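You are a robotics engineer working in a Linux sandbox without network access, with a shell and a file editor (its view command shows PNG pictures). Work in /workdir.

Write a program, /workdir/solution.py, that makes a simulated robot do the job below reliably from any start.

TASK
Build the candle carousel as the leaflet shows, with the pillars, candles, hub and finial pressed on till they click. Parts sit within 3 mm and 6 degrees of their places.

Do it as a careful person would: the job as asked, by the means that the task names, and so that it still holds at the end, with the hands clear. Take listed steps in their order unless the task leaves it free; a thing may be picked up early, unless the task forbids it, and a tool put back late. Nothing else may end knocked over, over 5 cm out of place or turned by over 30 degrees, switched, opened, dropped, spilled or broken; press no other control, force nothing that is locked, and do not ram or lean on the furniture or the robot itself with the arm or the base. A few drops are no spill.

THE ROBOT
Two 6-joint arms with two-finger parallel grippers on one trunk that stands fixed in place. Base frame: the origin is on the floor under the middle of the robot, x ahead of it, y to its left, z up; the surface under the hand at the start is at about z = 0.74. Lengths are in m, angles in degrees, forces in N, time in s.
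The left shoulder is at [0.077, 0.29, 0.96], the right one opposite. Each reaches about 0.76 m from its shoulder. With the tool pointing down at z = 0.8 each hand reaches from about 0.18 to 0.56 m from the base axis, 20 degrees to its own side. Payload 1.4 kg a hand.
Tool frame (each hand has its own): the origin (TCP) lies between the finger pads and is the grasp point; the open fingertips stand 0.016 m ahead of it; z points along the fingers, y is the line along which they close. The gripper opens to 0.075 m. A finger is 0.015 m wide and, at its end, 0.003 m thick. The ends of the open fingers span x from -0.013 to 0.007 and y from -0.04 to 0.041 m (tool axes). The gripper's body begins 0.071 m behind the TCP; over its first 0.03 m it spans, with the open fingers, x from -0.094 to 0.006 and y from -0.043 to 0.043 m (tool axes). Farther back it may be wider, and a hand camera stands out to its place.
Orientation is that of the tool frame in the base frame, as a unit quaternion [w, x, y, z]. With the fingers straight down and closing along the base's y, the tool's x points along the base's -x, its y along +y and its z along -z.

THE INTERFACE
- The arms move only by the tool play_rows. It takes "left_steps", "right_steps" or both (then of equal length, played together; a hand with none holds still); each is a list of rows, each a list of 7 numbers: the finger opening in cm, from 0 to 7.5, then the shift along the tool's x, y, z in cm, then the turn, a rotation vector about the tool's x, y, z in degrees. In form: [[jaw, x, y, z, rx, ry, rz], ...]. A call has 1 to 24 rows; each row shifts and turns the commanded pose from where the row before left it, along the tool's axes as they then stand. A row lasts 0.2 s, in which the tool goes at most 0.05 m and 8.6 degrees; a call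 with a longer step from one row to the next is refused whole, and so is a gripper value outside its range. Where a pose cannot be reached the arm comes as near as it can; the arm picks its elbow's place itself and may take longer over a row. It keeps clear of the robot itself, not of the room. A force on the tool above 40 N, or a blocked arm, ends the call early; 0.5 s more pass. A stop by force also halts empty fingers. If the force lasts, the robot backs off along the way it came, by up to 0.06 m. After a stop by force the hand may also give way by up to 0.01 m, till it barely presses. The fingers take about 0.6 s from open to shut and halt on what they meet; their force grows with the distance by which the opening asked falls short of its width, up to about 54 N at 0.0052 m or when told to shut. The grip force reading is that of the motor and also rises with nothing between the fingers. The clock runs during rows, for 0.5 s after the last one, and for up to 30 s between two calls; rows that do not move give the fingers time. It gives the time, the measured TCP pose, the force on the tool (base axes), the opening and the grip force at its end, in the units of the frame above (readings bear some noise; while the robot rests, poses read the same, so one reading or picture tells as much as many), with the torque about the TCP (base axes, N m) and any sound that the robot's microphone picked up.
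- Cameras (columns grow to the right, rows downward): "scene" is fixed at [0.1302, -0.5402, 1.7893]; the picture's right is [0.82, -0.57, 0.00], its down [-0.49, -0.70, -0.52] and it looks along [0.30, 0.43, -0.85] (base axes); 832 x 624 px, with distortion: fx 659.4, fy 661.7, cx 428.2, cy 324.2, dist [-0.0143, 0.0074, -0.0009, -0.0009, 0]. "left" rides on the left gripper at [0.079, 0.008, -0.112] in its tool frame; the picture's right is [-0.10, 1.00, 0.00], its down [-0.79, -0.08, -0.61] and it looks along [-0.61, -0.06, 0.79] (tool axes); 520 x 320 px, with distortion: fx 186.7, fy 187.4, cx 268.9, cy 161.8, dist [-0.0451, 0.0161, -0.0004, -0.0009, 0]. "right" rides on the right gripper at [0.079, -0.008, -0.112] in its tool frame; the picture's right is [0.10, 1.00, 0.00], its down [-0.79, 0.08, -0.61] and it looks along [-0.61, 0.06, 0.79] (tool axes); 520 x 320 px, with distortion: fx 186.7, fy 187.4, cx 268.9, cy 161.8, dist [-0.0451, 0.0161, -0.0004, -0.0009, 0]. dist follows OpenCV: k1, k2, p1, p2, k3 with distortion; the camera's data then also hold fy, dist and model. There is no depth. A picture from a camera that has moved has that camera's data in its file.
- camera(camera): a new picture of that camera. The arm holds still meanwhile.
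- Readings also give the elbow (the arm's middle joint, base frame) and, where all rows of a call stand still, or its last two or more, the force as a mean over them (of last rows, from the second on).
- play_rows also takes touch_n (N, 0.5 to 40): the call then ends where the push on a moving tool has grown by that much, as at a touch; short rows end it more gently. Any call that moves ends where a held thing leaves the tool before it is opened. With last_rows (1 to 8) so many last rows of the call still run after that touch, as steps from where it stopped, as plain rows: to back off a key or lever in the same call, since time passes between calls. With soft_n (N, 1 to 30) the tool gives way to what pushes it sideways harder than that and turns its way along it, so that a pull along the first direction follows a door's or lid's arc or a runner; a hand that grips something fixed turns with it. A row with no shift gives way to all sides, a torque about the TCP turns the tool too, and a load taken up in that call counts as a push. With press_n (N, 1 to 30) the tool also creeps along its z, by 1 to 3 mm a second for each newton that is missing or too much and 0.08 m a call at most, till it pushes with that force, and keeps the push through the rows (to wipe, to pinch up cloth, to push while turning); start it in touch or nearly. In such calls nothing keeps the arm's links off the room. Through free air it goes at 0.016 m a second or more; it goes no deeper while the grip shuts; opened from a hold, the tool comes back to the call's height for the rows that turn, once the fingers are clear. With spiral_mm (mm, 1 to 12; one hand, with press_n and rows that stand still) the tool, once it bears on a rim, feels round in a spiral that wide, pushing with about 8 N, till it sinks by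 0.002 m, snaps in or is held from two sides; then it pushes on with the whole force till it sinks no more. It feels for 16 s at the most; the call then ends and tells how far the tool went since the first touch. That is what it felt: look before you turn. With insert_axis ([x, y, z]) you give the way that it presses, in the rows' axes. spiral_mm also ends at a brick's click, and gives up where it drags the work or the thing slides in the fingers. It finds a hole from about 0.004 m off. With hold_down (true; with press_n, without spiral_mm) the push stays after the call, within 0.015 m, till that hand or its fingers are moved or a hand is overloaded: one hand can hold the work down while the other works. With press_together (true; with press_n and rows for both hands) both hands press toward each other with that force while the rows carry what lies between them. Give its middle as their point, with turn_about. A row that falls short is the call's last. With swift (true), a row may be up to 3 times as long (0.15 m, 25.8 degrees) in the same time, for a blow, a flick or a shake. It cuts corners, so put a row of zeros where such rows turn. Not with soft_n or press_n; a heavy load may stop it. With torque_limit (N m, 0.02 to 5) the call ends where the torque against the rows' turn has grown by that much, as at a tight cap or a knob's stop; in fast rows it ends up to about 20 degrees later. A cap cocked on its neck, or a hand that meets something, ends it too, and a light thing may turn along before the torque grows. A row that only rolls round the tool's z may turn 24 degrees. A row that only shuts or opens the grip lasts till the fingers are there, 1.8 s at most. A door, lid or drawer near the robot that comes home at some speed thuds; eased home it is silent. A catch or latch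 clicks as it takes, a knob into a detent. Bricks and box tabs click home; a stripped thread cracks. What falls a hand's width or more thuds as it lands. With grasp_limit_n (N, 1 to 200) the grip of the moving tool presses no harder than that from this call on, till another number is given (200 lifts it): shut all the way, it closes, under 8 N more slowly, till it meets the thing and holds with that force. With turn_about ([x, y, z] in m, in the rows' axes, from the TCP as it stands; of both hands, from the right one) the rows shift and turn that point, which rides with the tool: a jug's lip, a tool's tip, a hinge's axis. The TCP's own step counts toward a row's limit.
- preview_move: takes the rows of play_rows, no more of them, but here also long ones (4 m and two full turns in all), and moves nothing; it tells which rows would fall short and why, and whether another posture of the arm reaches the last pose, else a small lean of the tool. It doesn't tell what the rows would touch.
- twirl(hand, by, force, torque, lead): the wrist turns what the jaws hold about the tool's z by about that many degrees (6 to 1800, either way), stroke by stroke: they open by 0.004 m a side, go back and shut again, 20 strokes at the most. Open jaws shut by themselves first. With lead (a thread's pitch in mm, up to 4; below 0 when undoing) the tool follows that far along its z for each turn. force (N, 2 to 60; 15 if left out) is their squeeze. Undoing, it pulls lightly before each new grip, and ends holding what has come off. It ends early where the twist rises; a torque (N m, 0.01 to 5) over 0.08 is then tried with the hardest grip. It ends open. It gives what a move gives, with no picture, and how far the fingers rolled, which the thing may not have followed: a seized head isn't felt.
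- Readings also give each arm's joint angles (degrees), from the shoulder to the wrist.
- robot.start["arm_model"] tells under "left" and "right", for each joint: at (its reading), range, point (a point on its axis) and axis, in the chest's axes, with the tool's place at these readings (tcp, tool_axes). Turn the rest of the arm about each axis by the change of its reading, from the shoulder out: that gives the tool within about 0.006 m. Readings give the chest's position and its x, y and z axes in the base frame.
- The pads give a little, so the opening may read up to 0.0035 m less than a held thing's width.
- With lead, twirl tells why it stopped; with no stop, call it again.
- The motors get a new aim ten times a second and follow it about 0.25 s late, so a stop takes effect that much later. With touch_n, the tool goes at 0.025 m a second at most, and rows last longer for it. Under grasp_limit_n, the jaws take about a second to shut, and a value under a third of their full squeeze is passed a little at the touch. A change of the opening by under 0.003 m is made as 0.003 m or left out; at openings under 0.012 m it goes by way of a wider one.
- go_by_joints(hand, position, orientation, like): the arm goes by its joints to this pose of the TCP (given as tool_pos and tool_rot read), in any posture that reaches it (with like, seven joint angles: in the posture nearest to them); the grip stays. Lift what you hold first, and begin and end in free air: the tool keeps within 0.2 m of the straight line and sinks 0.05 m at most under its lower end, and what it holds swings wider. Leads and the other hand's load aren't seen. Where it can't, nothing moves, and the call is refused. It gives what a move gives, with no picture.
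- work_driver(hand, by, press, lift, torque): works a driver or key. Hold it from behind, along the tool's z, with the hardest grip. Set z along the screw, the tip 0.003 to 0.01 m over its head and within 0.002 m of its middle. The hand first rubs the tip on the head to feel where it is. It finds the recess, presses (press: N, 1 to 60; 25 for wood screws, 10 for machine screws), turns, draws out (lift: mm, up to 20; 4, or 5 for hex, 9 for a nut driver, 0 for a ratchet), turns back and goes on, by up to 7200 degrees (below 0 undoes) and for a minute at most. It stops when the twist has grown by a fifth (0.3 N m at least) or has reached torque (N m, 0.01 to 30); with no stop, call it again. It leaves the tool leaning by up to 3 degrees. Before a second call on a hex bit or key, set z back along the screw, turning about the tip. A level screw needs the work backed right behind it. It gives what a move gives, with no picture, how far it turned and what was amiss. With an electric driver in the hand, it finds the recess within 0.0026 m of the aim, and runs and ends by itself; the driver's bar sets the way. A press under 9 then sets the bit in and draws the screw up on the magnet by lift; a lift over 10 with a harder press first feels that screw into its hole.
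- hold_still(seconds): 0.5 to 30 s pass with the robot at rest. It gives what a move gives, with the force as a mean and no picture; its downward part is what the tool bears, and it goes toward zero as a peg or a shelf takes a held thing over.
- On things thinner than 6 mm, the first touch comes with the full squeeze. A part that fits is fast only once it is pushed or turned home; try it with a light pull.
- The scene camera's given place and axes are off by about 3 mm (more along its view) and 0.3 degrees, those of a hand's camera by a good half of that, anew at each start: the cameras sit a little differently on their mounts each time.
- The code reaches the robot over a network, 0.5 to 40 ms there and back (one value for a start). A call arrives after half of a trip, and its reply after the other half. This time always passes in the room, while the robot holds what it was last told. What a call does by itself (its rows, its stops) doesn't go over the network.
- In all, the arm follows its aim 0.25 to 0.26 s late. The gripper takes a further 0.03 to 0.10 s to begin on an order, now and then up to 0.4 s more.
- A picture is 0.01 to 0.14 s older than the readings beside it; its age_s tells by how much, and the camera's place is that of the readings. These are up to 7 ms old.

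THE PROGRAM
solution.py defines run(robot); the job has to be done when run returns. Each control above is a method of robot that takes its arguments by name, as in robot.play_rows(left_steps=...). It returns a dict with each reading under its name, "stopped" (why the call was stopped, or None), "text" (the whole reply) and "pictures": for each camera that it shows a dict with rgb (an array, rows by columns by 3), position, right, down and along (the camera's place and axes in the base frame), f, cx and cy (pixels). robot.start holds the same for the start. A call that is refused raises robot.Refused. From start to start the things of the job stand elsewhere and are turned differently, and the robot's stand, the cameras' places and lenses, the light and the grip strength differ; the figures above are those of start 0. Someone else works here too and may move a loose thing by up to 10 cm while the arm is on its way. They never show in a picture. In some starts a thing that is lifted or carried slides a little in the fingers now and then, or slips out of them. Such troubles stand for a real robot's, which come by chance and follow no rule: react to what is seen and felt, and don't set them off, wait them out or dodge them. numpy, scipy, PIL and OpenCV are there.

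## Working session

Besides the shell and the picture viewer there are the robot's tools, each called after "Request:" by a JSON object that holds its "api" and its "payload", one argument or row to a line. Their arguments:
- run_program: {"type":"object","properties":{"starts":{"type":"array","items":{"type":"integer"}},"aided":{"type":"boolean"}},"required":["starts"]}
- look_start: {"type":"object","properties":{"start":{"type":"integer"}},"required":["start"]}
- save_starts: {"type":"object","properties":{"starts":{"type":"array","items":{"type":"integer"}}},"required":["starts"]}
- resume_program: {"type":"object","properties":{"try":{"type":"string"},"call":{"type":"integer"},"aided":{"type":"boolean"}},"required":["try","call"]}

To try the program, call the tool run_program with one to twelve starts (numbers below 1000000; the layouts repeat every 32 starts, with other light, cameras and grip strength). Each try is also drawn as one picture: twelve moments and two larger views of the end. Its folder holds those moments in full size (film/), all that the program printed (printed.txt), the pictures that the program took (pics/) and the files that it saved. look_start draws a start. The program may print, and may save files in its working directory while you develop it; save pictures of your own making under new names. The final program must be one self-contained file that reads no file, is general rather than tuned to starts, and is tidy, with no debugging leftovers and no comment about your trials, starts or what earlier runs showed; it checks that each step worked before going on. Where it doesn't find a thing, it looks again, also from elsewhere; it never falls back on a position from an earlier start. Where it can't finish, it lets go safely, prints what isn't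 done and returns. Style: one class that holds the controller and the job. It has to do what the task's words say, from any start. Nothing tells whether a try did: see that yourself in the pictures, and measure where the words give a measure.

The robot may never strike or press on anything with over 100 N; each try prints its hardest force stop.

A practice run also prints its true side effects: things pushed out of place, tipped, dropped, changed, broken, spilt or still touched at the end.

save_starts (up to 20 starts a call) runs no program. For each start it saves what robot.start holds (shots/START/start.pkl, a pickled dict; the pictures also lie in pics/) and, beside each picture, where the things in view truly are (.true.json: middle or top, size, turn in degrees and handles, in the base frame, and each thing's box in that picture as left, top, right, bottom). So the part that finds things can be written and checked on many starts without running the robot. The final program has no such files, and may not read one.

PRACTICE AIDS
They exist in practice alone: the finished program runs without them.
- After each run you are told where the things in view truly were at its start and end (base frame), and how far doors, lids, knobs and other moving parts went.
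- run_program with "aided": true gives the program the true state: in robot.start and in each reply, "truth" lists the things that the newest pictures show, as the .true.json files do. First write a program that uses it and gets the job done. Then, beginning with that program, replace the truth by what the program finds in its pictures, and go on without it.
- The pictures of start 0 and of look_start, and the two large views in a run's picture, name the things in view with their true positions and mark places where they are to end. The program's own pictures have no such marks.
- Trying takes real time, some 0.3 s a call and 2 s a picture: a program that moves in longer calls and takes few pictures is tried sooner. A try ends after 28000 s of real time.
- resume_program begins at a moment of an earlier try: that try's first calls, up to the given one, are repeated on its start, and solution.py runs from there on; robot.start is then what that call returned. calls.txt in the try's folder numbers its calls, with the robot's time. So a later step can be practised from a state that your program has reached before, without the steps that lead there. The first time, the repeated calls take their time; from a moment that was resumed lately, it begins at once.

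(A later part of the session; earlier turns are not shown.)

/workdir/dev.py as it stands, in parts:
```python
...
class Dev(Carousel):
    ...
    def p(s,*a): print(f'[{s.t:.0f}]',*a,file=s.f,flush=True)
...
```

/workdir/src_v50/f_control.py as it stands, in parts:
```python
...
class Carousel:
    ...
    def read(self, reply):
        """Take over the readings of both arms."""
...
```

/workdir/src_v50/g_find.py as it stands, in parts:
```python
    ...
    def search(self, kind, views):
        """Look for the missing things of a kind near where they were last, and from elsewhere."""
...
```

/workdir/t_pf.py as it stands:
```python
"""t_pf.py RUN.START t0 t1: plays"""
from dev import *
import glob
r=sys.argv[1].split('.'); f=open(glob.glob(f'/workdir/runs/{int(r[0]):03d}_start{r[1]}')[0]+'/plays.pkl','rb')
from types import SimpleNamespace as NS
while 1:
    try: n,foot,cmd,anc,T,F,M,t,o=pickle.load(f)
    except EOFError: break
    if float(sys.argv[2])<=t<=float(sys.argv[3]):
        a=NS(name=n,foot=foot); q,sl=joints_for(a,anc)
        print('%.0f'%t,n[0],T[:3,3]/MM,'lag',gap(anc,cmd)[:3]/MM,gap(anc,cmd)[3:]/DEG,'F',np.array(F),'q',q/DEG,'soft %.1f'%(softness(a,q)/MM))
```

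```bash
cd /workdir; cat > pops.py <<'E'
import glob,sys,re
for f in sorted(glob.glob('runs/0%s_start*/log.txt'%sys.argv[1]),key=lambda p:(p[:9],int(p.split('start')[1].split('/')[0]))):
    cur='';out=[];nv=0;prev=''
    L=open(f).read().split('\n')
    for i,l in enumerate(L):
        w=l.split()
        if len(w)>2 and w[1] in('MOVE','REPRESS','POKE'):
            cur=w[1][0].lower()+w[2][:3]
            if w[1]=='MOVE' and w[2]=='vane': cur+=str(nv+1)+('t' if ' to table' in l or ' to tray' in l else 'f' if l.rstrip().endswith('[0. 1. 0.]') or re.search(r'\[ ?0\. +1\. +-?0\.3\]$',l.rstrip()) else 'r')
            phase='app'
        if len(w)>2 and w[1]=='RELEASED' and w[2]=='vane' and cur[-1]!='t': nv+=1
        if 'heard' in l and 'pop' in l:
            nxt=next((x.split()[1] for x in L[i+1:] if len(x.split())>1 and x.split()[1]!='play'),'')
            out.append('%s:%s%s(%d-%d)'%(cur,w[3] if 'firm' not in l else 'F'+w[3],nxt[:4],l.count('pop'),l.count('snap')))
    print(f[5:].split('/')[0].replace('_start','.'),' '.join(out))
E
python3 pops.py '[45][90]'; sed -n '/^\[1152\]/,/^\[1207\]/p' runs/050_start30/log.txt | grep -v LOOK | sed 's/  */ /g' | cut -c1-250; python3 t_pf.py 50.30 1186 1200;  python3 t_pf.py 50.19 1512 1527
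```

```text
040.0 myok:1down(1-0) myok:1down(1-0) myok:2down(1-1) mhub:1down(3-0)
049.8 myok:1down(1-0) myok:1down(2-0) mfin:4LOOK(2-0) rpil:F20push(2-1)
049.10 myok:1down(1-0) myok:1down(1-0)
049.17 myok:1down(1-0) myok:1down(1-0) myok:1down(1-1)
049.18 
049.19 myok:1down(1-0) myok:1down(1-0) myok:1down(1-1) myok:1down(1-0) mvan2r:1down(2-0) rpil:F23push(1-1) rpil:F20push(1-0)
049.20 mhub:F23push(3-0)
049.22 myok:1down(1-0) mhub:1down(2-0)
049.23 myok:1down(2-0) myok:1down(1-2)
049.24 mvan4f:F7push(3-0)
049.25 myok:1down(1-0) mhub:1down(1-0)
050.0 myok:1down(1-0)
050.1 myok:1down(2-0)
050.19 myok:1down(1-0) myok:1down(1-0) mhub:F23push(2-0) mhub:F23push(1-1) rpil:7CHEC(1-0) mvan1f:1down(3-0) mvan5r:1down(3-0) mfin:F1LOOK(2-0) mfin:4LOOK(1-0)
050.20 
050.24 mvan5r:1down(3-0) mvan5r:1down(2-0)
050.25 
050.26 myok:1down(1-0) myok:1down(1-0) mvan1f:1down(2-0) mvan1f:1down(1-0) mvan2f:1down(2-0) mvan3r:1down(2-0)
050.27 rpil:6push(1-0) rpil:F20push(1-0) rpil:F20push(1-1) mvan3r:27LOOK(1-0) rpil:5push(1-0) rpil:F20push(1-0)
050.28 
050.29 
050.30 myok:1down(1-0) myok:1down(1-0) myok:1down(1-0) mvan6r:4LOOK(2-0)
050.31 myok:1down(2-0)
[1152] pick turntable [ 0. 0. 0. 0. -0. -6.] 0 227 291

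[1152] CHECKPOINT c763 call 763 real 1472 robot 716
[1152] STEP vane
[1152] MOVE vane left cost 3.4 from [542.2 507. 752.4] to hub [535.2 18. 960.3] grip [24. 0. 5.4] [-0.6 0.2 -0.7] askew turns [-0. -1. -0.3]
[1160] confirm vane 0.76/150 True [ 0.3 0.2 -0.4] [-0. 0.1 0.1]
[1162] near 0.63/164
[1170] gentle 9.5
[1172] shut 8.8 9.8 [ 0.8 -0.2 7.2]
[1173] load 0.60/141
[1179] load 0.60/109
[1182] load 0.59/123
[1193] down 15 -0.3,-0.1,2.3/0.0 0.1,-1.7,1.2/0.0 0.5,-1.3,1.1/0.0 0.6,-0.7,0.4/0.5 0.5,-0.8,0.4/0.5 0.3,0.5,-0.4/1.0 0.3,0.5,0.0/1.0 -0.1,1.0,-0.3/1.5 -0.5,-0.1,-0.7/2.0 -0.6,-0.3,-1.0/2.5 -0.8,-0.9,-1.8/3.0 -0.7,-0.7,-1.5/3.0
[1194] play l 4 at [ 514.6 38.3 1008.4] w 8.8 heard: pop, pop
[1195] pick turntable [0. 0. 0. 0. 0. 0.] 5 0 306
[1195] load 0.63/119
[1202] down 7 -1.2,1.0,1.8/0.0 2.2,-0.5,-0.3/0.0 2.7,-1.1,-0.7/0.0 -1.7,1.3,-7.8/0.5 0.2,0.7,-10.8/0.2
[1202] home [0.2 0.7 1.2] [-0.2 -0.1 0. ] soft 7.0
[1204] push 2.5 [-0.8 -1.9 -0.9] 0
1187 l [512.2  39.1 987.2] lag [-2.4  2.8 -3.6] [ 0.7  0.7 -0.1] F [ 0.8 -0.8  1. ] q [30.  30.9 69.5 38.5 83.9 -7.2] soft 7.0
1187 l [512.2  39.  987.2] lag [-2.4  3.  -4.3] [ 0.7  0.7 -0.1] F [ 1.7 -0.4  2.5] q [30.  30.9 69.5 38.5 83.9 -7.2] soft 7.0
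1188 l [511.9  40.4 986.3] lag [-4.   2.8 -7.2] [ 1.3  1.5 -0. ] F [-5.7  2.6 -0.6] q [29.8 30.5 70.4 37.9 83.7 -7.4] soft 7.0
1189 l [511.8  40.4 986.7] lag [-3.8  2.8 -8.4] [ 1.3  1.6 -0. ] F [ 5.4 -2.4  3.1] q [29.8 30.3 70.5 37.7 83.7 -7.3] soft 7.0
1190 l [511.6  40.9 986.5] lag [ -5.5   3.6 -11.5] [1.6 2.2 0. ] F [ 5.7 -4.   3.6] q [29.8 30.4 70.4 38.  83.8 -7.5] soft 7.0
1190 l [511.1  39.7 986.1] lag [ -6.8   6.1 -15. ] [ 2.1  2.9 -0. ] F [-2.4  1.2  1.8] q [30.  30.4 70.5 37.9 83.9 -7.2] soft 7.0
1191 l [511.1  39.7 985.8] lag [ -8.7   7.6 -18.9] [2.7 3.6 0.1] F [ 0.2 -0.9  3.5] q [30.  30.4 70.7 37.7 83.8 -7.2] soft 7.0
1192 l [510.9  39.  984.9] lag [-10.5   9.7 -21.9] [3.  4.3 0.2] F [-5.   3.9  1. ] q [30.1 30.4 70.7 37.6 83.9 -7.3] soft 7.0
1193 l [511.   39.2 985.2] lag [-10.5   9.5 -23. ] [3.  4.3 0.2] F [ 1.4 -0.4  4.9] q [30.1 30.5 70.6 37.7 83.9 -7.3] soft 7.0
1194 l [ 514.6   38.3 1008.4] lag [-0.4 -0.  -0.4] [ 0.   0.1 -0.2] F [-2.1  0.9 -2.9] q [30.  30.9 65.1 41.7 83.9 -7.4] soft 7.2
1195 l [ 511.5   39.1 1000.6] lag [ 0.3  0.8 -0.7] [ 0.3  0.1 -0. ] F [ 1.3 -1.4  0. ] q [30.  30.8 66.5 41.4 83.8 -7.3] soft 7.0
1198 l [509.9  40.3 995.6] lag [0.4 1.6 1.9] [-0.3 -0.3  0. ] F [ 6.2 -3.4  3.2] q [29.8 30.8 67.5 41.1 83.4 -7.2] soft 6.9
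1199 l [509.7  41.1 988.9] lag [1.2 0.8 4.1] [-0.4 -0.5 -0. ] F [ 2.4 -1.4  0.9] q [29.7 30.8 68.8 40.1 83.3 -7.2] soft 6.9
1200 l [512.8  39.8 986.4] lag [-1.5  2.  -0.6] [ 0.1  0.2 -0.1] F [-3.6  0.9 -1.2] q [29.7 30.8 69.9 38.2 83.3 -7.2] soft 7.0
1513 r [533.3  -1.7 986.4] lag [ 0.4  0.9 -1.9] [ 0.1 -0.3 -0. ] F [-0.7 -1.3  0.2] q [ 45.9  31.3  86.9  -1.5 145.3  27. ] soft 8.4
1513 r [534.4  -0.2 984.6] lag [-0.3 -0.3 -3. ] [-0.3  0.1  0.1] F [-1.7 -0.9  1.6] q [ 45.9  31.6  87.3  -2.9 145.5  27. ] soft 8.5
1514 r [534.4  -0.2 984.8] lag [-0.3 -0.3 -3.2] [-0.3  0.1 -0.1] F [-0.6 -0.5  1.6] q [ 45.9  31.5  87.4  -3.1 145.3  26.8] soft 8.5
1515 r [534.5  -1.6 980.9] lag [-1.2  0.6 -2.5] [-0.6  0.4  0.3] F [-6.  -6.7 -0.7] q [ 45.8  31.8  87.7  -3.2 145.5  27. ] soft 8.4
1519 r [534.3  -1.7 981.7] lag [-0.8 -0.4 -5.1] [-0.7  0.4  0.5] F [-3.1 -3.7 -2.5] q [ 45.8  31.7  87.5  -2.7 145.6  27.3] soft 8.4
1524 r [534.1  -2.  980.4] lag [-0.6  0.1 -3.8] [-0.6  0.5  0.3] F [3.3 4.3 0.7] q [ 45.8  31.7  88.1  -3.5 145.4  26.9] soft 8.4
1525 r [534.5  -1.1 980. ] lag [-1.  -0.8 -3.4] [-0.6  0.7  0.2] F [-1.5 -1.  -0.9] q [ 45.8  31.8  88.1  -4.  145.5  26.7] soft 8.5
1526 r [499.4   8.2 988.7] lag [-2.5 -0.8  2.7] [ 0.4 -0.3 -0.1] F [4.5 5.2 0.7] q [ 49.8  28.   90.9   0.7 148.7  30.4] soft 7.8
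```

```bash
cd /workdir; ls; wc -l src/*; cat dev.py | head -120; cat solution.py
```

```text
RESUME
__pycache__
build.py
calib0.pkl
calib1.pkl
collect.py
colours.py
data
dev.py
devshapes.py
ed.py
exp.py
exp_drag.py
exp_pinch.py
exp_press.py
exp_trunk.py
exp_walk.py
explib.py
job.py
kin.py
lg.sh
mkworld.py
mock.py
mont.py
moves.py
old
params.json
pics
play.pkl
pops.py
probe.pkl
probe2.pkl
prof.py
rect.py
runs
shapefit.py
shots
show.py
slide_cases
sol_dev.py
solution.py
src
src_v41
src_v43
src_v46
src_v49
src_v50
start0
t3.py
t4.py
t5.py
t6.py
t7.py
t8.py
t9.py
t_at.py
t_ck.py
t_cov.py
t_det.py
t_drag.py
t_dz.py
t_far.py
t_goal.py
t_h.py
t_k.py
t_mock.py
t_pf.py
t_pick.py
t_pick2.py
t_pl.py
t_plan.py
t_press.py
t_rep.py
t_risk.py
t_rod.py
t_rp.py
t_rt.py
t_slide.py
t_tab.py
t_tq.py
t_trunk.py
t_view.py
t_walk.py
t_walk2.py
t_walk3.py
t_walk4.py
t_why.py
topview.py
trunk.pkl
v
world0.pkl
      0 src/__pycache__
     97 src/a2_kinematics.py
    114 src/a_geometry.py
     53 src/b2_parts.py
    158 src/b_shapes.py
    117 src/c_camera.py
    188 src/d2_detect.py
    148 src/d_fit.py
    159 src/e2_grips.py
    142 src/e_body.py
    338 src/f_control.py
    229 src/g_find.py
    235 src/h_plan.py
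    467 src/i_job.py
   2445 total
"""development helpers: logging subclass, overlays"""
import sys,os,time,pickle; sys.path.insert(0,'/workdir')
from job import *
np.set_printoptions(precision=1,suppress=True,linewidth=190)
def draw(view,things,scale=2,crop=None,only=None,col=(0,255,255)):
    im=cv2.resize(np.clip(view.image[...,::-1],0,255).astype(np.uint8),None,fx=scale,fy=scale,interpolation=cv2.INTER_CUBIC)
    eye=view.T[:3,3]; solids=[(t.shape,t.T) for t in things]
    for t,(sh,T) in zip(things,solids):
        if only is not None and t not in only: continue
        p,_=outline_points(sh,apply(inv(T),eye)); p=apply(T,p)
        uv=project(view,p); ok=in_picture(view,uv)
        if not ok.any(): continue
        p=p[ok];uv=uv[ok]
        dep=cast(solids,eye,unit(p-eye))[0]
        for u in uv[dep>np.linalg.norm(p-eye,axis=1)-1e-3]:
            x,y=np.round((u+0.5)*scale-0.5).astype(int); im[y:y+1+(scale>4),x:x+1+(scale>4)]=col
    if crop is not None:
        x,y,w=crop; pad=int(w*scale)+2
        im=cv2.copyMakeBorder(im,pad,pad,pad,pad,0); x0=int((np.clip(x,0,view.image.shape[1])-w/2)*scale)+pad;y0=int((np.clip(y,0,view.image.shape[0])-w/2)*scale)+pad
        im=im[y0:y0+int(w*scale),x0:x0+int(w*scale)]
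    return im
def tile(ims,cols,out='/workdir/v/m.png'):
    h=max(i.shape[0] for i in ims);w=max(i.shape[1] for i in ims);rows=(len(ims)+cols-1)//cols
    M=np.zeros((rows*h,cols*w,3),np.uint8)
    for k,i in enumerate(ims): M[k//cols*h:k//cols*h+i.shape[0],k%cols*w:k%cols*w+i.shape[1]]=i
    cv2.imwrite(out,M)
def extra(r):
    std=('t:','left_','right_','chest','left joints','right joints')
    return ' | '.join(l for l in r['text'].split('\n') if l and not l.startswith(std) and (not l.startswith('stops so') or r['stopped']))
def mm(d): return np.r_[d[:3]/MM,d[3:]/DEG]
class Counted:
    def __init__(s,r): s.r=r; s.calls=0; s.start=r.start; s.Refused=r.Refused; s.spent=0
    def __getattr__(s,n):
        f=getattr(s.r,n)
        def g(*a,**k):
            s.calls+=1; t=time.time()
            try:
                s.last=f(*a,**k); return s.last
            finally: s.spent+=time.time()-t
        return g
class _P(pickle.Pickler):
    def persistent_id(s,o):
        if isinstance(o,Shape):
            for k,v in _shapes().items():
                if v is o: return k
class _U(pickle.Unpickler):
    def persistent_load(s,k): return _shapes()[k]
def _shapes(): return {**SHAPES,'f0':FINGER_SHAPES[0],'f1':FINGER_SHAPES[1],'palm':PALM_SHAPE}
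class Halt(Exception): pass
MAXTROUBLE,MAXREAL,STOPAT=24,3600,()
class Dev(Carousel):
    def checkpoint(s,name):
        d={k:v for k,v in s.__dict__.items() if k not in('robot','f','last','survey','tried')}; d['tried']=[]; d['calls']=s.robot.calls
        _P(open(f'{name}.ck','wb')).dump(d); s.p('CHECKPOINT',name,'call',s.robot.calls,'real %.0f robot %.0f'%(time.time()-s.t0,s.robot.spent))
    @classmethod
    def restore(c,robot,path):
        s=c.__new__(c); s.__dict__.update(_U(open(path,'rb')).load()); s.robot=Counted(robot); s.robot.calls=s.calls; s.troubles=0; s.__dict__.setdefault('setbacks',0)
        if 'pressings' not in s.__dict__:
            s.pressings={t:(.1 if t.kind=='pillar' else 1.5) for t in s.kit if t.seat}
            for k,(h,ps,dp,f) in SEATS.items():
                for p,at in zip(s.seats[k],ps): p.at,p.depth,p.force=at,dp,f; p.__dict__.pop('clicks',None)
        s.__dict__.setdefault('snaps',s.__dict__.get('clicks',0)); s.__dict__.setdefault('pops',0); s.__dict__.setdefault('served',set()); s.__dict__.setdefault('patience',15)
        for a in s.arms: a.force=np.zeros(3)
        for k,v in dict(restless=set(),homes=set(),attempt=pose(),failures=[]).items(): s.__dict__.setdefault(k,v)
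        for k,(h,ps,dp,f) in SEATS.items():
            for p,at in zip(s.seats[k],ps): p.at,p.depth,p.force=at,dp,f
        s.f=open('log.txt','w'); s.t0=time.time(); os.makedirs('looks',exist_ok=True)
        seen=set()
        def walk(o):
            if id(o) in seen: return
            seen.add(id(o))
            if isinstance(o,Frame) and len(o.rows): o.error=s.state[o.rows[0]:o.rows[-1]+1]
            if isinstance(o,(list,tuple,set)): [walk(x) for x in o]
            elif isinstance(o,dict): [walk(x) for x in list(o.values())+list(o)]
            elif hasattr(o,'__dataclass_fields__') and not isinstance(o,Shape): [walk(x) for x in vars(o).values()]
        walk([v for k,v in s.__dict__.items() if k not in('robot','f')])
        if int(os.path.basename(os.path.dirname(path))[:3])<27:
            for a in s.arms:
                for j in ((0,5) if a.name=='left' else (4,)):
                    k=a.hand.rows[j]; s.state[k]*=-1; s.covariance[k]*=-1; s.covariance[:,k]*=-1
                a.hand.basis=error_basis(a,a.joints)
        return s
    verbose=True
    def __init__(s,robot):
        s.f=open('log.txt','w'); s.n=0; s.t0=time.time(); s.t=0; os.makedirs('looks',exist_ok=True)
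        super().__init__(Counted(robot))
    def note(s,*a):
        if a[0]=='STEP':
            s.f.write('\n'); s.checkpoint('c%d'%s.robot.calls); s.tried=[]
        s.p('  ',*a)
        s.troubles=getattr(s,'troubles',0)+(a[0] in('TROUBLE','REPRESS'))
        if s.troubles>MAXTROUBLE or time.time()-s.t0>MAXREAL or a[0]=='STEP' and a[1] in STOPAT or os.path.exists('/workdir/STOP'): raise Halt(a)
    def p(s,*a): print(f'[{s.t:.0f}]',*a,file=s.f,flush=True)
    def play(s,arm,targets,**o):
        try: ok=super().play(arm,targets,**o); r=s.robot.last
        except Trouble:
            r=s.robot.last; s.p('HELD UP',r['stopped'],extra(r),arm.hand.T[:3,3]/MM,r[arm.name+'_ft_force']); raise
        s.t=r['t']; s.last=r
        pickle.dump((arm.name,arm.foot,arm.command,arm.hand.anchor,arm.hand.T,r[arm.name+'_ft_force'],r[arm.name+'_ft_torque'],r['t'],bool(o)),open('plays.pkl','ab'))
        if s.verbose or extra(r): s.p(' play',arm.name[0],len(targets),o or '','at',arm.hand.T[:3,3]/MM,'w',round(arm.opening/MM,1),extra(r)[:200])
        return ok
    def picture(s,arm=None):
        v=super().picture(arm); s.n+=1; v.cache['n']=s.n; return v
    def snap(s,v,tag=''):
        th=s.things+s.robot_parts
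        pickle.dump(dict(image=np.clip(v.image,0,255).astype(np.uint8),K=v.K,dist=v.dist,T=v.T,tag=tag,things=[(t.kind,t.T) for t in th],hands=[a.hand.T for a in s.arms]),open(f'looks/{v.cache["n"]:03d}.pkl','wb'))
    def align(s,v):
        arm=next((a for a in s.arms if a.camera is v.camera),None); before=arm.hand.T if arm else s.scene.T; t=time.time()
        super().align(v); f=v.cache['found']
        s.p('LOOK',v.cache['n'],arm.name if arm else 'scene','moved',mm(gap(before,arm.hand.T if arm else s.scene.T)),'%.2fs'%(time.time()-t),' '.join('%s %.2f/%d'%(o.thing.kind[:4],*agreement([o])) for o in f if len(o.points)>15 and (agreement([o])[0]<.55 or arm and o.thing is arm.load)))
        s.snap(v); return v
def load_look(path):
    d=pickle.load(open(path,'rb')); v=View(d['image'].astype(np.float32),d['K'],d['dist'],Frame(d['T'])); th=[];k=0
    for kind,T in d['things']:
        sh=FINGER_SHAPES[k%2] if kind=='finger' else PALM_SHAPE if kind=='palm' else SHAPES[kind]; k+=kind=='finger'
        th.append(Frame(T,None,kind,sh))
    return v,th,d
import sys; sys.path.insert(0,'/workdir')
import os
os.environ['OMP_NUM_THREADS']=os.environ['OPENBLAS_NUM_THREADS']='1'
from dev import *
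import traceback
RESUME=None
def run(robot):
    if RESUME: s=Dev.restore(robot,'/workdir/runs/'+RESUME); s.survey=lambda:None
    else: s=Dev(robot)
    s.verbose=False; import job; job.print=lambda *a: None if a[0]=='Setback:' else print(*a)
    try: s.run()
    except Halt as h: print('HALT',h)
    except Exception: s.p(traceback.format_exc()); print(traceback.format_exc()[-300:])
    print('real %.0fs robot %.0fs clicks %d'%(time.time()-s.t0,s.t,s.snaps-s.pops))wc: src/__pycache__: Is a directory
```

```bash
cd /workdir; cat src/i_job.py
```

```text
    # ------------------------------------------------------------ handling

    def engage(self, arm, jaw):
        """Get the other arm out of the way and choose this one's opening."""
        self.park(self.other(arm))
        arm.jaw = jaw

    def close_in(self, move, jaw):
        """Bring the open jaws close to a part and look at it, following it if it has moved."""
        arm, part = move.arm, move.part
        self.engage(arm, jaw)
        for _ in range(2):
            expected = part.T
            self.travel(arm, backed(expected @ move.hold))
            view = self.look(arm)
            self.review(view, part if part.kind in self.fallen else None)
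            self.note("confirm", part.kind, "%.2f/%d" % agreement(view.cache["found"], part), part in self.things, gap(expected, part.T)[:3] / MM, gap(expected, part.T)[3:] / DEG)
            if part not in self.things or np.isinf(self.rate(arm, part.T @ move.hold, jaw, self.solids(part), ease=1)):
                raise Trouble(f"the {part.kind} lies otherwise than expected")
            if alike(part.kind, expected, part.T):
                break

    def lose(self, part):
        """Forget where a part is, so that it is looked for anew, lying in any way."""
        self.assume(part, part.T, None, FIRM)
        self.things = [thing for thing in self.things if thing is not part]
        self.fallen.add(part.kind)
        part.seat = None

    def grasp(self, move):
        """Shut the jaws on a part, if it lies as the move expects: gently at first, and hard once it is off its support."""
        arm, part, grip, jaw = move.arm, move.part, move.grip, move.grip.opening or JAWS[move.part.kind]
        self.attempt = part.T @ move.hold
        self.close_in(move, jaw)
        self.glide(arm, part.T @ move.hold, 0.008)
        view = self.look(arm)
        self.note("near", "%.2f/%d" % agreement(view.cache["found"], part))
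        self.settle(arm, part.T @ move.hold, 1 * MM, 1.2 * MM)
        if np.linalg.norm(gap(arm.hand.T, part.T @ move.hold)[:3]) > 4 * MM:
            self.note("kept", gap(arm.hand.T, part.T @ move.hold)[:3] / MM, arm.force)
            self.glide(arm, backed(arm.hand.T))
            raise Trouble(f"something keeps the jaws from the {part.kind}")
        point = apply(move.hold @ inv(grip.hold), grip.point)
        held = inv(arm.hand.T) @ part.T @ grip.hold @ inv((grip.becomes or grip).hold)
        if grip.becomes or grip.askew:
            self.set_jaw(arm, 0, grasp_limit_n=GENTLE)
            self.note("gentle", round(arm.opening / MM, 1))
            self.play(arm, [raised(arm.command, 8 * MM)], firm=True)
        self.set_jaw(arm, 0, grasp_limit_n=200)
        self.note("shut", round(arm.opening / MM, 1), round((grip.width or 0) / MM, 1), gap(part.T @ move.hold, arm.hand.T)[:3] / MM)
        if arm.opening < EMPTY or grip.width and abs(arm.opening + PAD_GIVE - grip.width) > (3.5 + 1.5 * grip.askew) * MM:
            self.let_go(arm, jaw)
            if not part.seat:
                self.lose(part)
            raise Trouble(f"the jaws missed the {part.kind}")
        axis = long_axis(part.kind, held)
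        R = swing(unit(Y - axis * axis[1]), Y) @ held[:3, :3]
        if part.kind == "vane" and arm.opening < SQUARE:
            face = R[:, np.abs(R[1]).argmax()]
            R = swing(face * np.sign(face[1]), Y) @ R
        doubt = IN_HAND * (1 + grip.askew) + (part.kind == "yoke") * np.r_[0, 0, 0, 3 * DEG * np.abs(R[:, 2])]
        doubt += spread(1, 6) * (grip.width is None)
        self.assume(part, arm.hand.T @ pose(apply(held, point) * (1, 0, 1) - R @ point, R), arm.hand, doubt, point)
        arm.load = part

    def let_go(self, arm, jaw):
        arm.load = None
        self.set_jaw(arm, jaw)
        self.glide(arm, backed(arm.hand.T))

    def check_load(self, arm, view):
        """Find what the hand holds anew if a picture shows that it has slid. Tells whether it has stayed put."""
        part, before, doubt = arm.load, arm.load.local, self.doubt(arm.load)
        self.check_built(self.align(view))
        self.note("load", "%.2f/%d" % agreement(view.cache["found"], part))
        if not shows(view, part, 0.5):
            slides = self.rng.normal(size=(4000, 6)) * np.maximum(SLIDE, 2 * doubt) * self.rng.uniform(0.2, 1, (4000, 1))
            hits, best = math.prod(agreement(view.cache["found"], part)), None
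            self.things.remove(part)
            canvas = make_canvas(view, self.things + self.robot_parts, self.table)
            self.probe.kind, self.probe.shape = part.kind, part.shape
            sightings = [self.sight(canvas, part.T @ spin(turn * DEG), arm.hand, 0)
                         for turn in ((0, -8, 8, -16, 16) if part.kind == "yoke" else (0,))]
            sightings.append(self.best_sighting(canvas, arm.hand.T @ nudged(pose(), slides) @ before, arm.hand, 0))
            self.things.append(part)
            self.note("SLID?", "%.0f" % hits, *["%.2f/%.0f" % (one.share, one.hits) for one in sightings])
            for sighting in sightings:
                if sighting.share > 0.4 and sighting.hits > (1.25 * hits + 4) * (1 if sighting.share > 0.6 else 1.6):
                    hits, best = sighting.hits, nearest_turn(sighting.T, part.T, SYMMETRY.get(part.kind))
            if best is not None:
                self.assume(part, best, arm.hand, IN_HAND, apply(inv(best), arm.hand.T[:3, 3]))
                self.align(view)
                self.note("SLID", gap(before, part.local)[:3] / MM, gap(before, part.local)[3:] / DEG)
        change = gap(before, part.local)
        return np.linalg.norm(change[:3]) < 4 * MM and np.linalg.norm(change[3:]) < 5 * DEG

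    def carrying(self, arm, T, near):
        """The tool's pose, close to `near`, that gives the load pose T or one that is as good."""
        return nearest_turn(T, near @ arm.load.local, KEYED.get(arm.load.kind)) @ inv(arm.load.local)

    def bear(self, arm, tool, force):
        """The command that presses the load down with this force while the tool is at that pose."""
        return straining(arm, tool, apply(tool, arm.load.local[:3, 3]), force)

    def descend(self, arm, tool, depth):
        """Lower the load in small steps to so far past the pose of its first touch. Returns how deep it got.

        Above the mouth the steps centre the load; below it they bear down a notch harder whenever it sticks.
        """
        tip, notch = apply(arm.load.local, TIPS.get(arm.load.kind, np.zeros(3))), 3.5 * MM / softness(arm, arm.joints)
        lag, centring, sinking, force, height = gap(arm.hand.anchor, arm.command)[:3], np.zeros(3), 0.0, 0.0, np.inf
        trace = []
        for count in range(28):
            miss = apply(arm.hand.T, tip) - apply(tool, tip)
            sank, height, aside = height - miss[2], miss[2], miss * (1, 1, 0)
            stuck, astray = sank < 0.6 * MM, aside - within(aside, 1.2 * MM)
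            trace.append("%.1f,%.1f,%.1f/%.1f" % (*(miss / MM), force))
            if height < -depth or stuck and (force > 2.7 or height < min(2 * MM - depth, -SUNK)):
                break
            if height > 3.5 * MM and count > 13:
                self.note("way", *trace)
                raise Trouble(f"something is in the way of the {arm.load.kind}")
            step = 3.5 * MM if 3 * MM - depth < height < -4 * MM or height > 9 * MM else 2 * MM
            if height > 2.5 * MM:
                waiting = np.linalg.norm(aside) > 1.2 * MM and height < 6 * MM and count < 10
                centring = within(centring - 0.7 * aside, 10 * MM)
                sinking = min(sinking + (stuck and not waiting) * 1.5 * MM, 9 * MM)
                step = 0 if waiting else step - min(np.linalg.norm(aside) / 2, 1 * MM)
            else:
                centring = within(centring - 0.6 * astray, 10 * MM)
                force = force + notch if stuck else force / 2 if sank > 1.2 * MM else force
            goal = pose(lag + centring - sinking * Z) @ self.bear(arm, raised(tool, height - step), force)
            if not self.play(arm, line(arm.command, goal, 0.008)):
                raise Trouble(f"the {arm.name} arm falls short")
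        self.note("down", len(trace), *[t for t in trace if float(t.split(",")[2].split("/")[0]) < 3.5])
        return -height

    def enter(self, arm, mouth, near, depth, dabs):
        """Bring the load to the pose at which it first touches, and dab about there till it sinks in."""
        expected, host = mouth.T, mouth.host
        for count, aim in enumerate(SEARCH[:dabs]):
            self.glide(arm, self.carrying(arm, raised(mouth.T, 13 * MM), near), 0.006)
            if count % 3 == 1:
                self.review(self.look())
            view = self.picture(arm)
            if count and host in self.rotor() and arm.load.kind in POKES:
                self.find_spin(view, self.first("turntable"), math.pi / len(SYMMETRY[host.kind]), 5)
            self.check_load(arm, view)
            if not self.stays(mouth, expected, 12 * MM):
                raise Trouble(f"the place for the {arm.load.kind} has moved")
            tool = pose(aim) @ self.carrying(arm, mouth.T, near)
            if self.descend(arm, tool, depth) > SUNK:
                return
            self.pull(arm, raised(tool, 16 * MM))
            self.jostle(host)
            self.loosen(arm.load, IN_HAND / 2)
        raise Trouble(f"the {arm.load.kind} would not go in")

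    def stays(self, place, T, tolerance):
        """Whether a place is still about there."""
        return (place.host is None or place.host in self.things) and np.linalg.norm(gap(place.T, T)[:3]) < tolerance

    def pull(self, arm, tool):
        """Raise the load to this pose of the tool against friction."""
        for force in (0.7, 1.5, 3):
            self.play(arm, line(arm.command, self.bear(arm, tool, -force), 0.015))
            if arm.hand.T[2, 3] > tool[2, 3] - 1.5 * MM:
                break

    def jostle(self, thing):
        """Allow for what a touch does to the thing and to those that bear it."""
        while thing is not None:
            self.loosen(thing, PLAY.get(thing.kind, FIRM) if thing.play is None else thing.play)
            thing = thing.parent

    def push_home(self, arm, place, near, forces):
        """Press the load straight down onto its seat with these forces. Tells whether it has clicked."""
        offset = arm.load.T[:3, 3] - place.T[:3, 3]
        point = place.T[:3, 3] + within(offset * (1, 1, 0), 1 * MM) + offset * Z
        upright = self.carrying(arm, pose(point, place.T[:3, :3]), near)
        self.note("home", offset / MM, gap(upright, arm.hand.T)[3:] / DEG, "soft %.1f" % (softness(arm, arm.joints) / MM))
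        clicked = self.press(arm, upright, point, forces)
        self.jostle(place.host)
        return clicked and place.clicks

    def press(self, arm, tool, point, forces):
        """Bear down at a point with one force after the other, till a click is heard. Tells whether it is."""
        snaps = self.snaps
        for force in np.minimum(forces, min(28, MOST_LEAD / softness(arm, arm.joints))):
            up, down = (np.linspace(1, force, min(most, round(force / step) + 2))[1:] for most, step in ((14, 1.5), (9, 2.5)))
            self.play(arm, list(straining(arm, tool, point, np.r_[up, force, force, down[-2::-1], 0.5])), firm=True)
            self.note("push", round(force, 1), gap(tool, arm.hand.T)[:3] / MM, self.snaps - snaps)
            if self.snaps > snaps:
                return True
        return False

    def pin(self, part, place):
        """Take a part to stand on the axis of its place; its height stays to be measured."""
        seen = inv(place.T) @ part.T
        play = PLAY.get(part.kind, FIRM) if part.play is None else part.play
        self.assume(part, raised(nearest_turn(place.T, part.T, KEYED.get(part.kind)), seen[2, 3]), place.host,
                    np.maximum(play, spread(0, 0, 1.5, 2)), TIPS.get(part.kind, np.zeros(3)))

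    def release(self, arm, place, clicked):
        """Let go of the load, and count it as built in if it has clicked or is seen to stand in a seat."""
        part, seating = arm.load, place in self.seats[arm.load.kind]
        if place.host is None:
            self.suppose(part, nearest_turn(place.T, part.T, KEYED.get(part.kind)))
            self.restless.add(part)
        else:
            self.pin(part, place)
        if place in self.seats["yoke"]:
            self.first("turntable").play = GUIDED
            self.pin(self.first("turntable"), self.seats["turntable"][0])
        self.let_go(arm, arm.opening + JAW_PLAY)
        view = self.picture(arm)
        if place.host is not None and place.height(part) > PROUD:
            self.note("high", round(place.height(part) / MM, 1))
            self.pick(view, part, pose(np.outer(np.linspace(-place.height(part), 0, 5), Z)) @ part.anchor)
        if place in self.seats["turntable"] + self.seats["hub"]:
            self.find_spin(view, part, math.pi / len(SYMMETRY[part.kind]))
        self.align(view)
        self.note("RELEASED", part.kind, "%.2f/%d" % agreement(view.cache["found"], part), (inv(place.T) @ part.T)[:3, 3] / MM, "tilt %.1f" % (tilt_of(inv(place.T) @ part.T) / DEG))
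        highest = place.depth - 3 * MM if self.pressings.get(part, 0) < 2 else 3 * MM
        part.seat = place if seating and (clicked or shows(view, part, 0.3) and place.height(part) < highest) else None
        if seating:
            self.served.add(place)
        if part.seat and part not in self.pressings:
            sure = clicked and place.height(part) < 1.6 * MM
            self.pressings[part], self.setbacks = TRUST.get(part.kind, 1.5) * sure, 0
        if not part.seat and not shows(view, part, 0.3):
            self.lose(part)
        self.review(view)

    def deliver(self, arm, wish=None):
        """Put the load at the place wished for, or else wherever it can be gripped anew."""
        for _ in range(4):
            place, near = self.destination(arm, wish)
            self.attempt = near
            mouths = [Place(place.host, raised(place.at, place.depth))]
            if place in self.seats["yoke"]:
                rod = self.first("turntable")
                mouths.insert(0, Place(rod, inv(rod.T) @ pose(apply(rod.T, ROD_TOP), place.T[:3, :3])))
            expected = mouths[0].T
            self.travel(arm, self.carrying(arm, raised(expected, 25 * MM), near))
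            self.loosen(arm.load, IN_HAND)
            steady = self.check_load(arm, self.picture(arm))
            self.review(self.look())
            if steady and self.stays(mouths[0], expected, 8 * MM):
                break
        clicked = False
        if place.host is None:
            self.glide(arm, self.carrying(arm, raised(place.T, 4 * MM), near), 0.006)
            self.play(arm, line(arm.command, self.bear(arm, self.carrying(arm, place.T, near), 1), 0.003))
        else:
            for mouth in mouths:
                self.enter(arm, mouth, near, place.depth - 2.7 * MM, 12 if place in self.seats[arm.load.kind] else 6)
            clicked = self.push_home(arm, place, near, place.forces)
        self.release(arm, place, clicked)

    def lift(self, arm, sure):
        """Raise the load off the table. Unless the jaws' gap has made sure what it is, a picture has to."""
        part, start = arm.load, arm.hand.T
        self.glide(arm, raised(start, HOVER if sure else HOVER / 2), 0.008)
        view = self.picture(arm)
        self.check_load(arm, view)
        if not sure and not shows(view, part, 0.35):
            self.glide(arm, raised(start, -6 * MM), 0.005)
            self.let_go(arm, arm.opening + JAW_PLAY)
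            self.lose(part)
            raise Trouble(f"the jaws do not seem to hold the {part.kind}")

    def draw_out(self, arm, holder):
        """Rock the load up out of its hole, and see that it has not wedged there and taken the holder along."""
        part, start, beat = arm.load, arm.hand.T, np.arange(1, 25)
        upright = pose(part.T[:3, 3], swing(part.T[:3, 2], Z) @ part.T[:3, :3])
        for rock in (1.2 * DEG, 2.5 * DEG, 4 * DEG):
            rocking = rock * np.c_[np.cos(beat), np.sin(beat)] * np.minimum(np.minimum(beat, 24 - beat) / 3, 1)[:, None]
            tools = nudged(upright, np.c_[np.outer(beat * 0.8 * MM, Z), rocking, 0 * beat]) @ inv(part.local)
            self.play(arm, [self.bear(arm, tool, -1) for tool in tools])
            self.jostle(holder)
            view = self.look(arm)
            share, count = agreement(view.cache["found"], *self.riders(holder))
            self.note("DRAWN", holder.kind, "%.2f/%d" % (share, count), gap(start, arm.hand.T)[:3] / MM, gap(tools[-1], arm.hand.T)[3:] / DEG)
            if share > 0.3 or count < 25:
                return
            self.glide(arm, start, 0.005)
        self.suppose(part, part.T, holder)
        self.let_go(arm, JAWS[part.kind])
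        raise Trouble(f"the {part.kind} sticks in the {holder.kind}")

    def carry(self, move):
        """Take a part to the place that a move names."""
        self.note("MOVE", move.part.kind, move.arm.name, "cost %.1f" % move.cost, "from", move.part.T[:3, 3] / MM, "to", move.place.host.kind if move.place.host else "table", move.place.T[:3, 3] / MM, "grip", move.grip.point / MM, move.grip.hold[:3, 2].round(2), "askew" * move.grip.askew, "turns" * bool(move.grip.becomes), move.grip.opening or "", move.grip.hold[:3, 1].round(2))
        arm, holder = move.arm, move.part.parent
        self.pressings.pop(move.part, None)
        self.grasp(move)
        arm.wish = move.place
        if holder is None:
            self.lift(arm, move.grip.width is not None)
        else:
            self.draw_out(arm, holder)
            self.glide(arm, raised(arm.hand.T, HOVER - 10 * MM), 0.008)
        self.deliver(arm, move.place)

    def turn_rotor(self, kind, turn):
        """Push one of the rotor's trees or vanes along with a fingertip."""
        move, rotor = self.plan_poke(kind, turn), self.first("turntable")
        self.note("POKE", kind, round(turn / DEG), "cost %.1f" % move.cost)
        if move.arm is None:
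            raise Trouble("the rotor cannot be turned")
        arm, (lead, touch) = move.arm, np.copysign(POKES[kind][2:], turn)
        offset, self.attempt = move.hold[:3, 3] - self.poke_point(move.part, -lead), move.hold
        self.engage(arm, 0)
        self.travel(arm, raised(move.hold, HOVER))
        self.look(arm)
        angles = np.r_[np.linspace(-lead, turn - touch, math.ceil(abs(turn + lead) / (5 * DEG))), turn - 0.8 * lead]
        tools = pose(offset + [self.poke_point(move.part, angle) for angle in angles], move.hold[:3, :3])
        self.glide(arm, tools[0], 0.008)
        self.settle(arm, tools[0], 2 * MM, 2 * MM)
        self.play(arm, list(reading_for(arm, tools)))
        self.glide(arm, raised(arm.hand.T, HOVER))
        rotor.anchor = rotor.anchor @ spin(turn)
        view = self.picture(arm)
        self.find_spin(view, rotor, 21 * DEG)
        self.align(view)

    # ------------------------------------------------------------ the job

    def built(self):
        return [thing for thing in self.things if thing.seat]

    def unclicked(self):
        """How many more of the built-in parts have to be heard to click."""
        return sum(part.seat.clicks for part in self.built()) - self.snaps + self.pops

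    def amiss(self):
        """The built-in part that is likeliest not to be home, if one is heard or seen not to be."""
        if self.unclicked() > 0:
            parts = [part for part in self.built() if part.seat.clicks]
        else:
            self.pressings.update({part: TRUST.get(part.kind, 1.5) for part in self.built() if part.seat.clicks})
            parts = [part for part in self.built()
                     if not part.seat.clicks and part.seat.height(part) > PROUD and self.pressings.get(part, 0) < 2]
        return min(parts, key=lambda part: self.pressings.get(part, 0)) if parts and self.patience else None

    def press_again(self, part):
        """Press once more on a built-in part."""
        self.note("REPRESS", part.kind, part.T[:3, 3] / MM, self.snaps, self.pops, self.unclicked(), round(part.seat.height(part) / MM, 1))
        self.pressings[part], self.patience = self.pressings.get(part, 0) + 1, self.patience - 1
        if part.kind == "pillar" and self.first("yoke").seat:
            return self.press_through_yoke(part)
        seat, start = part.seat, self.station(part, replace(part.seat, at=part.local))
        move = self.cheapest(part, start, [start], [0])
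        if move.arm:
            self.grasp(move)
            self.push_home(move.arm, seat, move.arm.hand.T, seat.forces[1:] if seat.clicks else [seat.force + 2])
            self.release(move.arm, seat, seat.clicks)

    def press_through_yoke(self, pillar):
        """Press a pillar home with a fingertip on the yoke's arm above it."""
        base = self.first("base")
        point = apply(base.T, pillar.seat.at[:3, 3] * (0.92, 0.92, 0) + YOKE_TOP * Z)
        turns = sorted(wrap(ALL_ROUND), key=abs) if len(self.vacant("vane")) < 6 else [0]
        move = next((replace(move, turn=turn) for turn in turns
                     if (move := self.stroke([(point + 2 * MM * Z, self.solids(turn=turn))])).cost < np.inf), None)
        if move is None:
            raise Trouble("no finger gets at the yoke")
        if move.turn:
            self.pressings[pillar] -= 0.7
            return self.turn_rotor("vane", np.clip(move.turn, -POKE, POKE))
        self.attempt = move.hold
        self.engage(move.arm, 0)
        self.travel(move.arm, backed(move.hold))
        self.look(move.arm)
        move.hold[:3, 3] += apply(base.T, pillar.seat.at[:3, 3] * (0.92, 0.92, 0) + YOKE_TOP * Z) - point
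        self.glide(move.arm, raised(move.hold, 3 * MM), 0.008)
        self.settle(move.arm, raised(move.hold, 2 * MM), 1.5 * MM, 2 * MM)
        self.press(move.arm, raised(move.arm.hand.T, -3 * MM), point, pillar.seat.force + np.array([2, 7]))
        self.glide(move.arm, backed(raised(move.hold, 6 * MM)), 0.008)
        self.jostle(self.first("yoke"))

    def advance(self, kind):
        """Do the next thing toward seating a part of this kind."""
        parts = [thing for thing in self.loose() if thing.kind == kind]
        if self.first("base") not in self.things:
            return self.search("base", 10)
        if not parts:
            return self.search(kind, 10)
        move = kind in ("turntable", "pillar", "yoke") and self.clearing(kind == "yoke") or self.choose(parts)
        if move.part is None:
            part = parts[self.rng.integers(len(parts))]
            move = self.plan_pinch(part, self.solids(part))
        if move.part is None:
            self.lose(part)
            self.search(kind, 1)
            raise Trouble(f"the hands cannot get at the {kind}")
        if move.turn:
            self.turn_rotor(POKED[kind], np.clip(move.turn, -POKE, POKE))
        else:
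            self.carry(move)

    def inspect(self):
        """Look the carousel over from both sides."""
        middle = apply(self.first("base").T, 0.14 * Z)
        for part in self.built():
            self.loosen(part, spread(0, 0, 0.7, 0))
        for arm in self.arms:
            self.engage(arm, WIDE)
            self.travel(arm, self.vantage(arm, middle, 0.3, 0.88, unit((middle - arm.foot) * (1, 1, 0))))
            self.review(self.look(arm))
        self.note("INSPECT", *["%s %.1f" % (part.kind[:3], part.seat.height(part) / MM) for part in self.built()])

    def empty_hands(self):
        """Set down whatever a setback has left in a hand."""
        for arm in self.arms:
            if arm.load and arm.opening < EMPTY:
                self.lose(arm.load)
                arm.load = None
            elif arm.load and arm.load.seat:
                self.release(arm, arm.load.seat, True)
            elif arm.load:
                wish, arm.wish = arm.wish, None
                self.glide(arm, raised(arm.hand.T, HOVER), 0.008, firm=True)
                self.check_load(arm, self.picture(arm))
                self.deliver(arm, wish)

    def next_kind(self):
        return next((kind for kind in SEATS if self.vacant(kind)), None)

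    def build(self):
        """Take one step after the other, each after a new look, till a last look finds all in place."""
        self.survey()
        self.setbacks, inspected = 0, False
        for _ in range(200):
            self.note("STEP", self.next_kind())
            try:
                self.empty_hands()
                calming = min([Move()] + [self.plan_pinch(vane, self.solids(vane)) for vane in self.creeping()])
                part, kind = self.amiss(), self.next_kind()
                if calming.part:
                    self.carry(calming)
                elif part or kind:
                    inspected = False
                    self.press_again(part) if part else self.advance(kind)
                elif inspected:
                    return
                else:
                    inspected = True
                    self.inspect()
            except Trouble as trouble:
                self.note("TROUBLE", trouble)
                self.setbacks += 1
                self.failures.append(self.attempt)
                print("Setback:", trouble)
            if self.setbacks > 10:
                return

    def run(self):
        for step in (self.build, self.empty_hands, self.empty_hands, *(functools.partial(self.park, arm) for arm in self.arms)):
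            try:
                step()
            except Trouble as trouble:
                print("Setback:", trouble)
        left = [f"{len(self.vacant(kind))} x {kind} not built in" for kind in SEATS if self.vacant(kind)]
        left += [f"{self.unclicked()} not heard to click"] * (self.unclicked() > 0)
        print("Not done: " + ", ".join(left) if left else "All parts are built in.")
```

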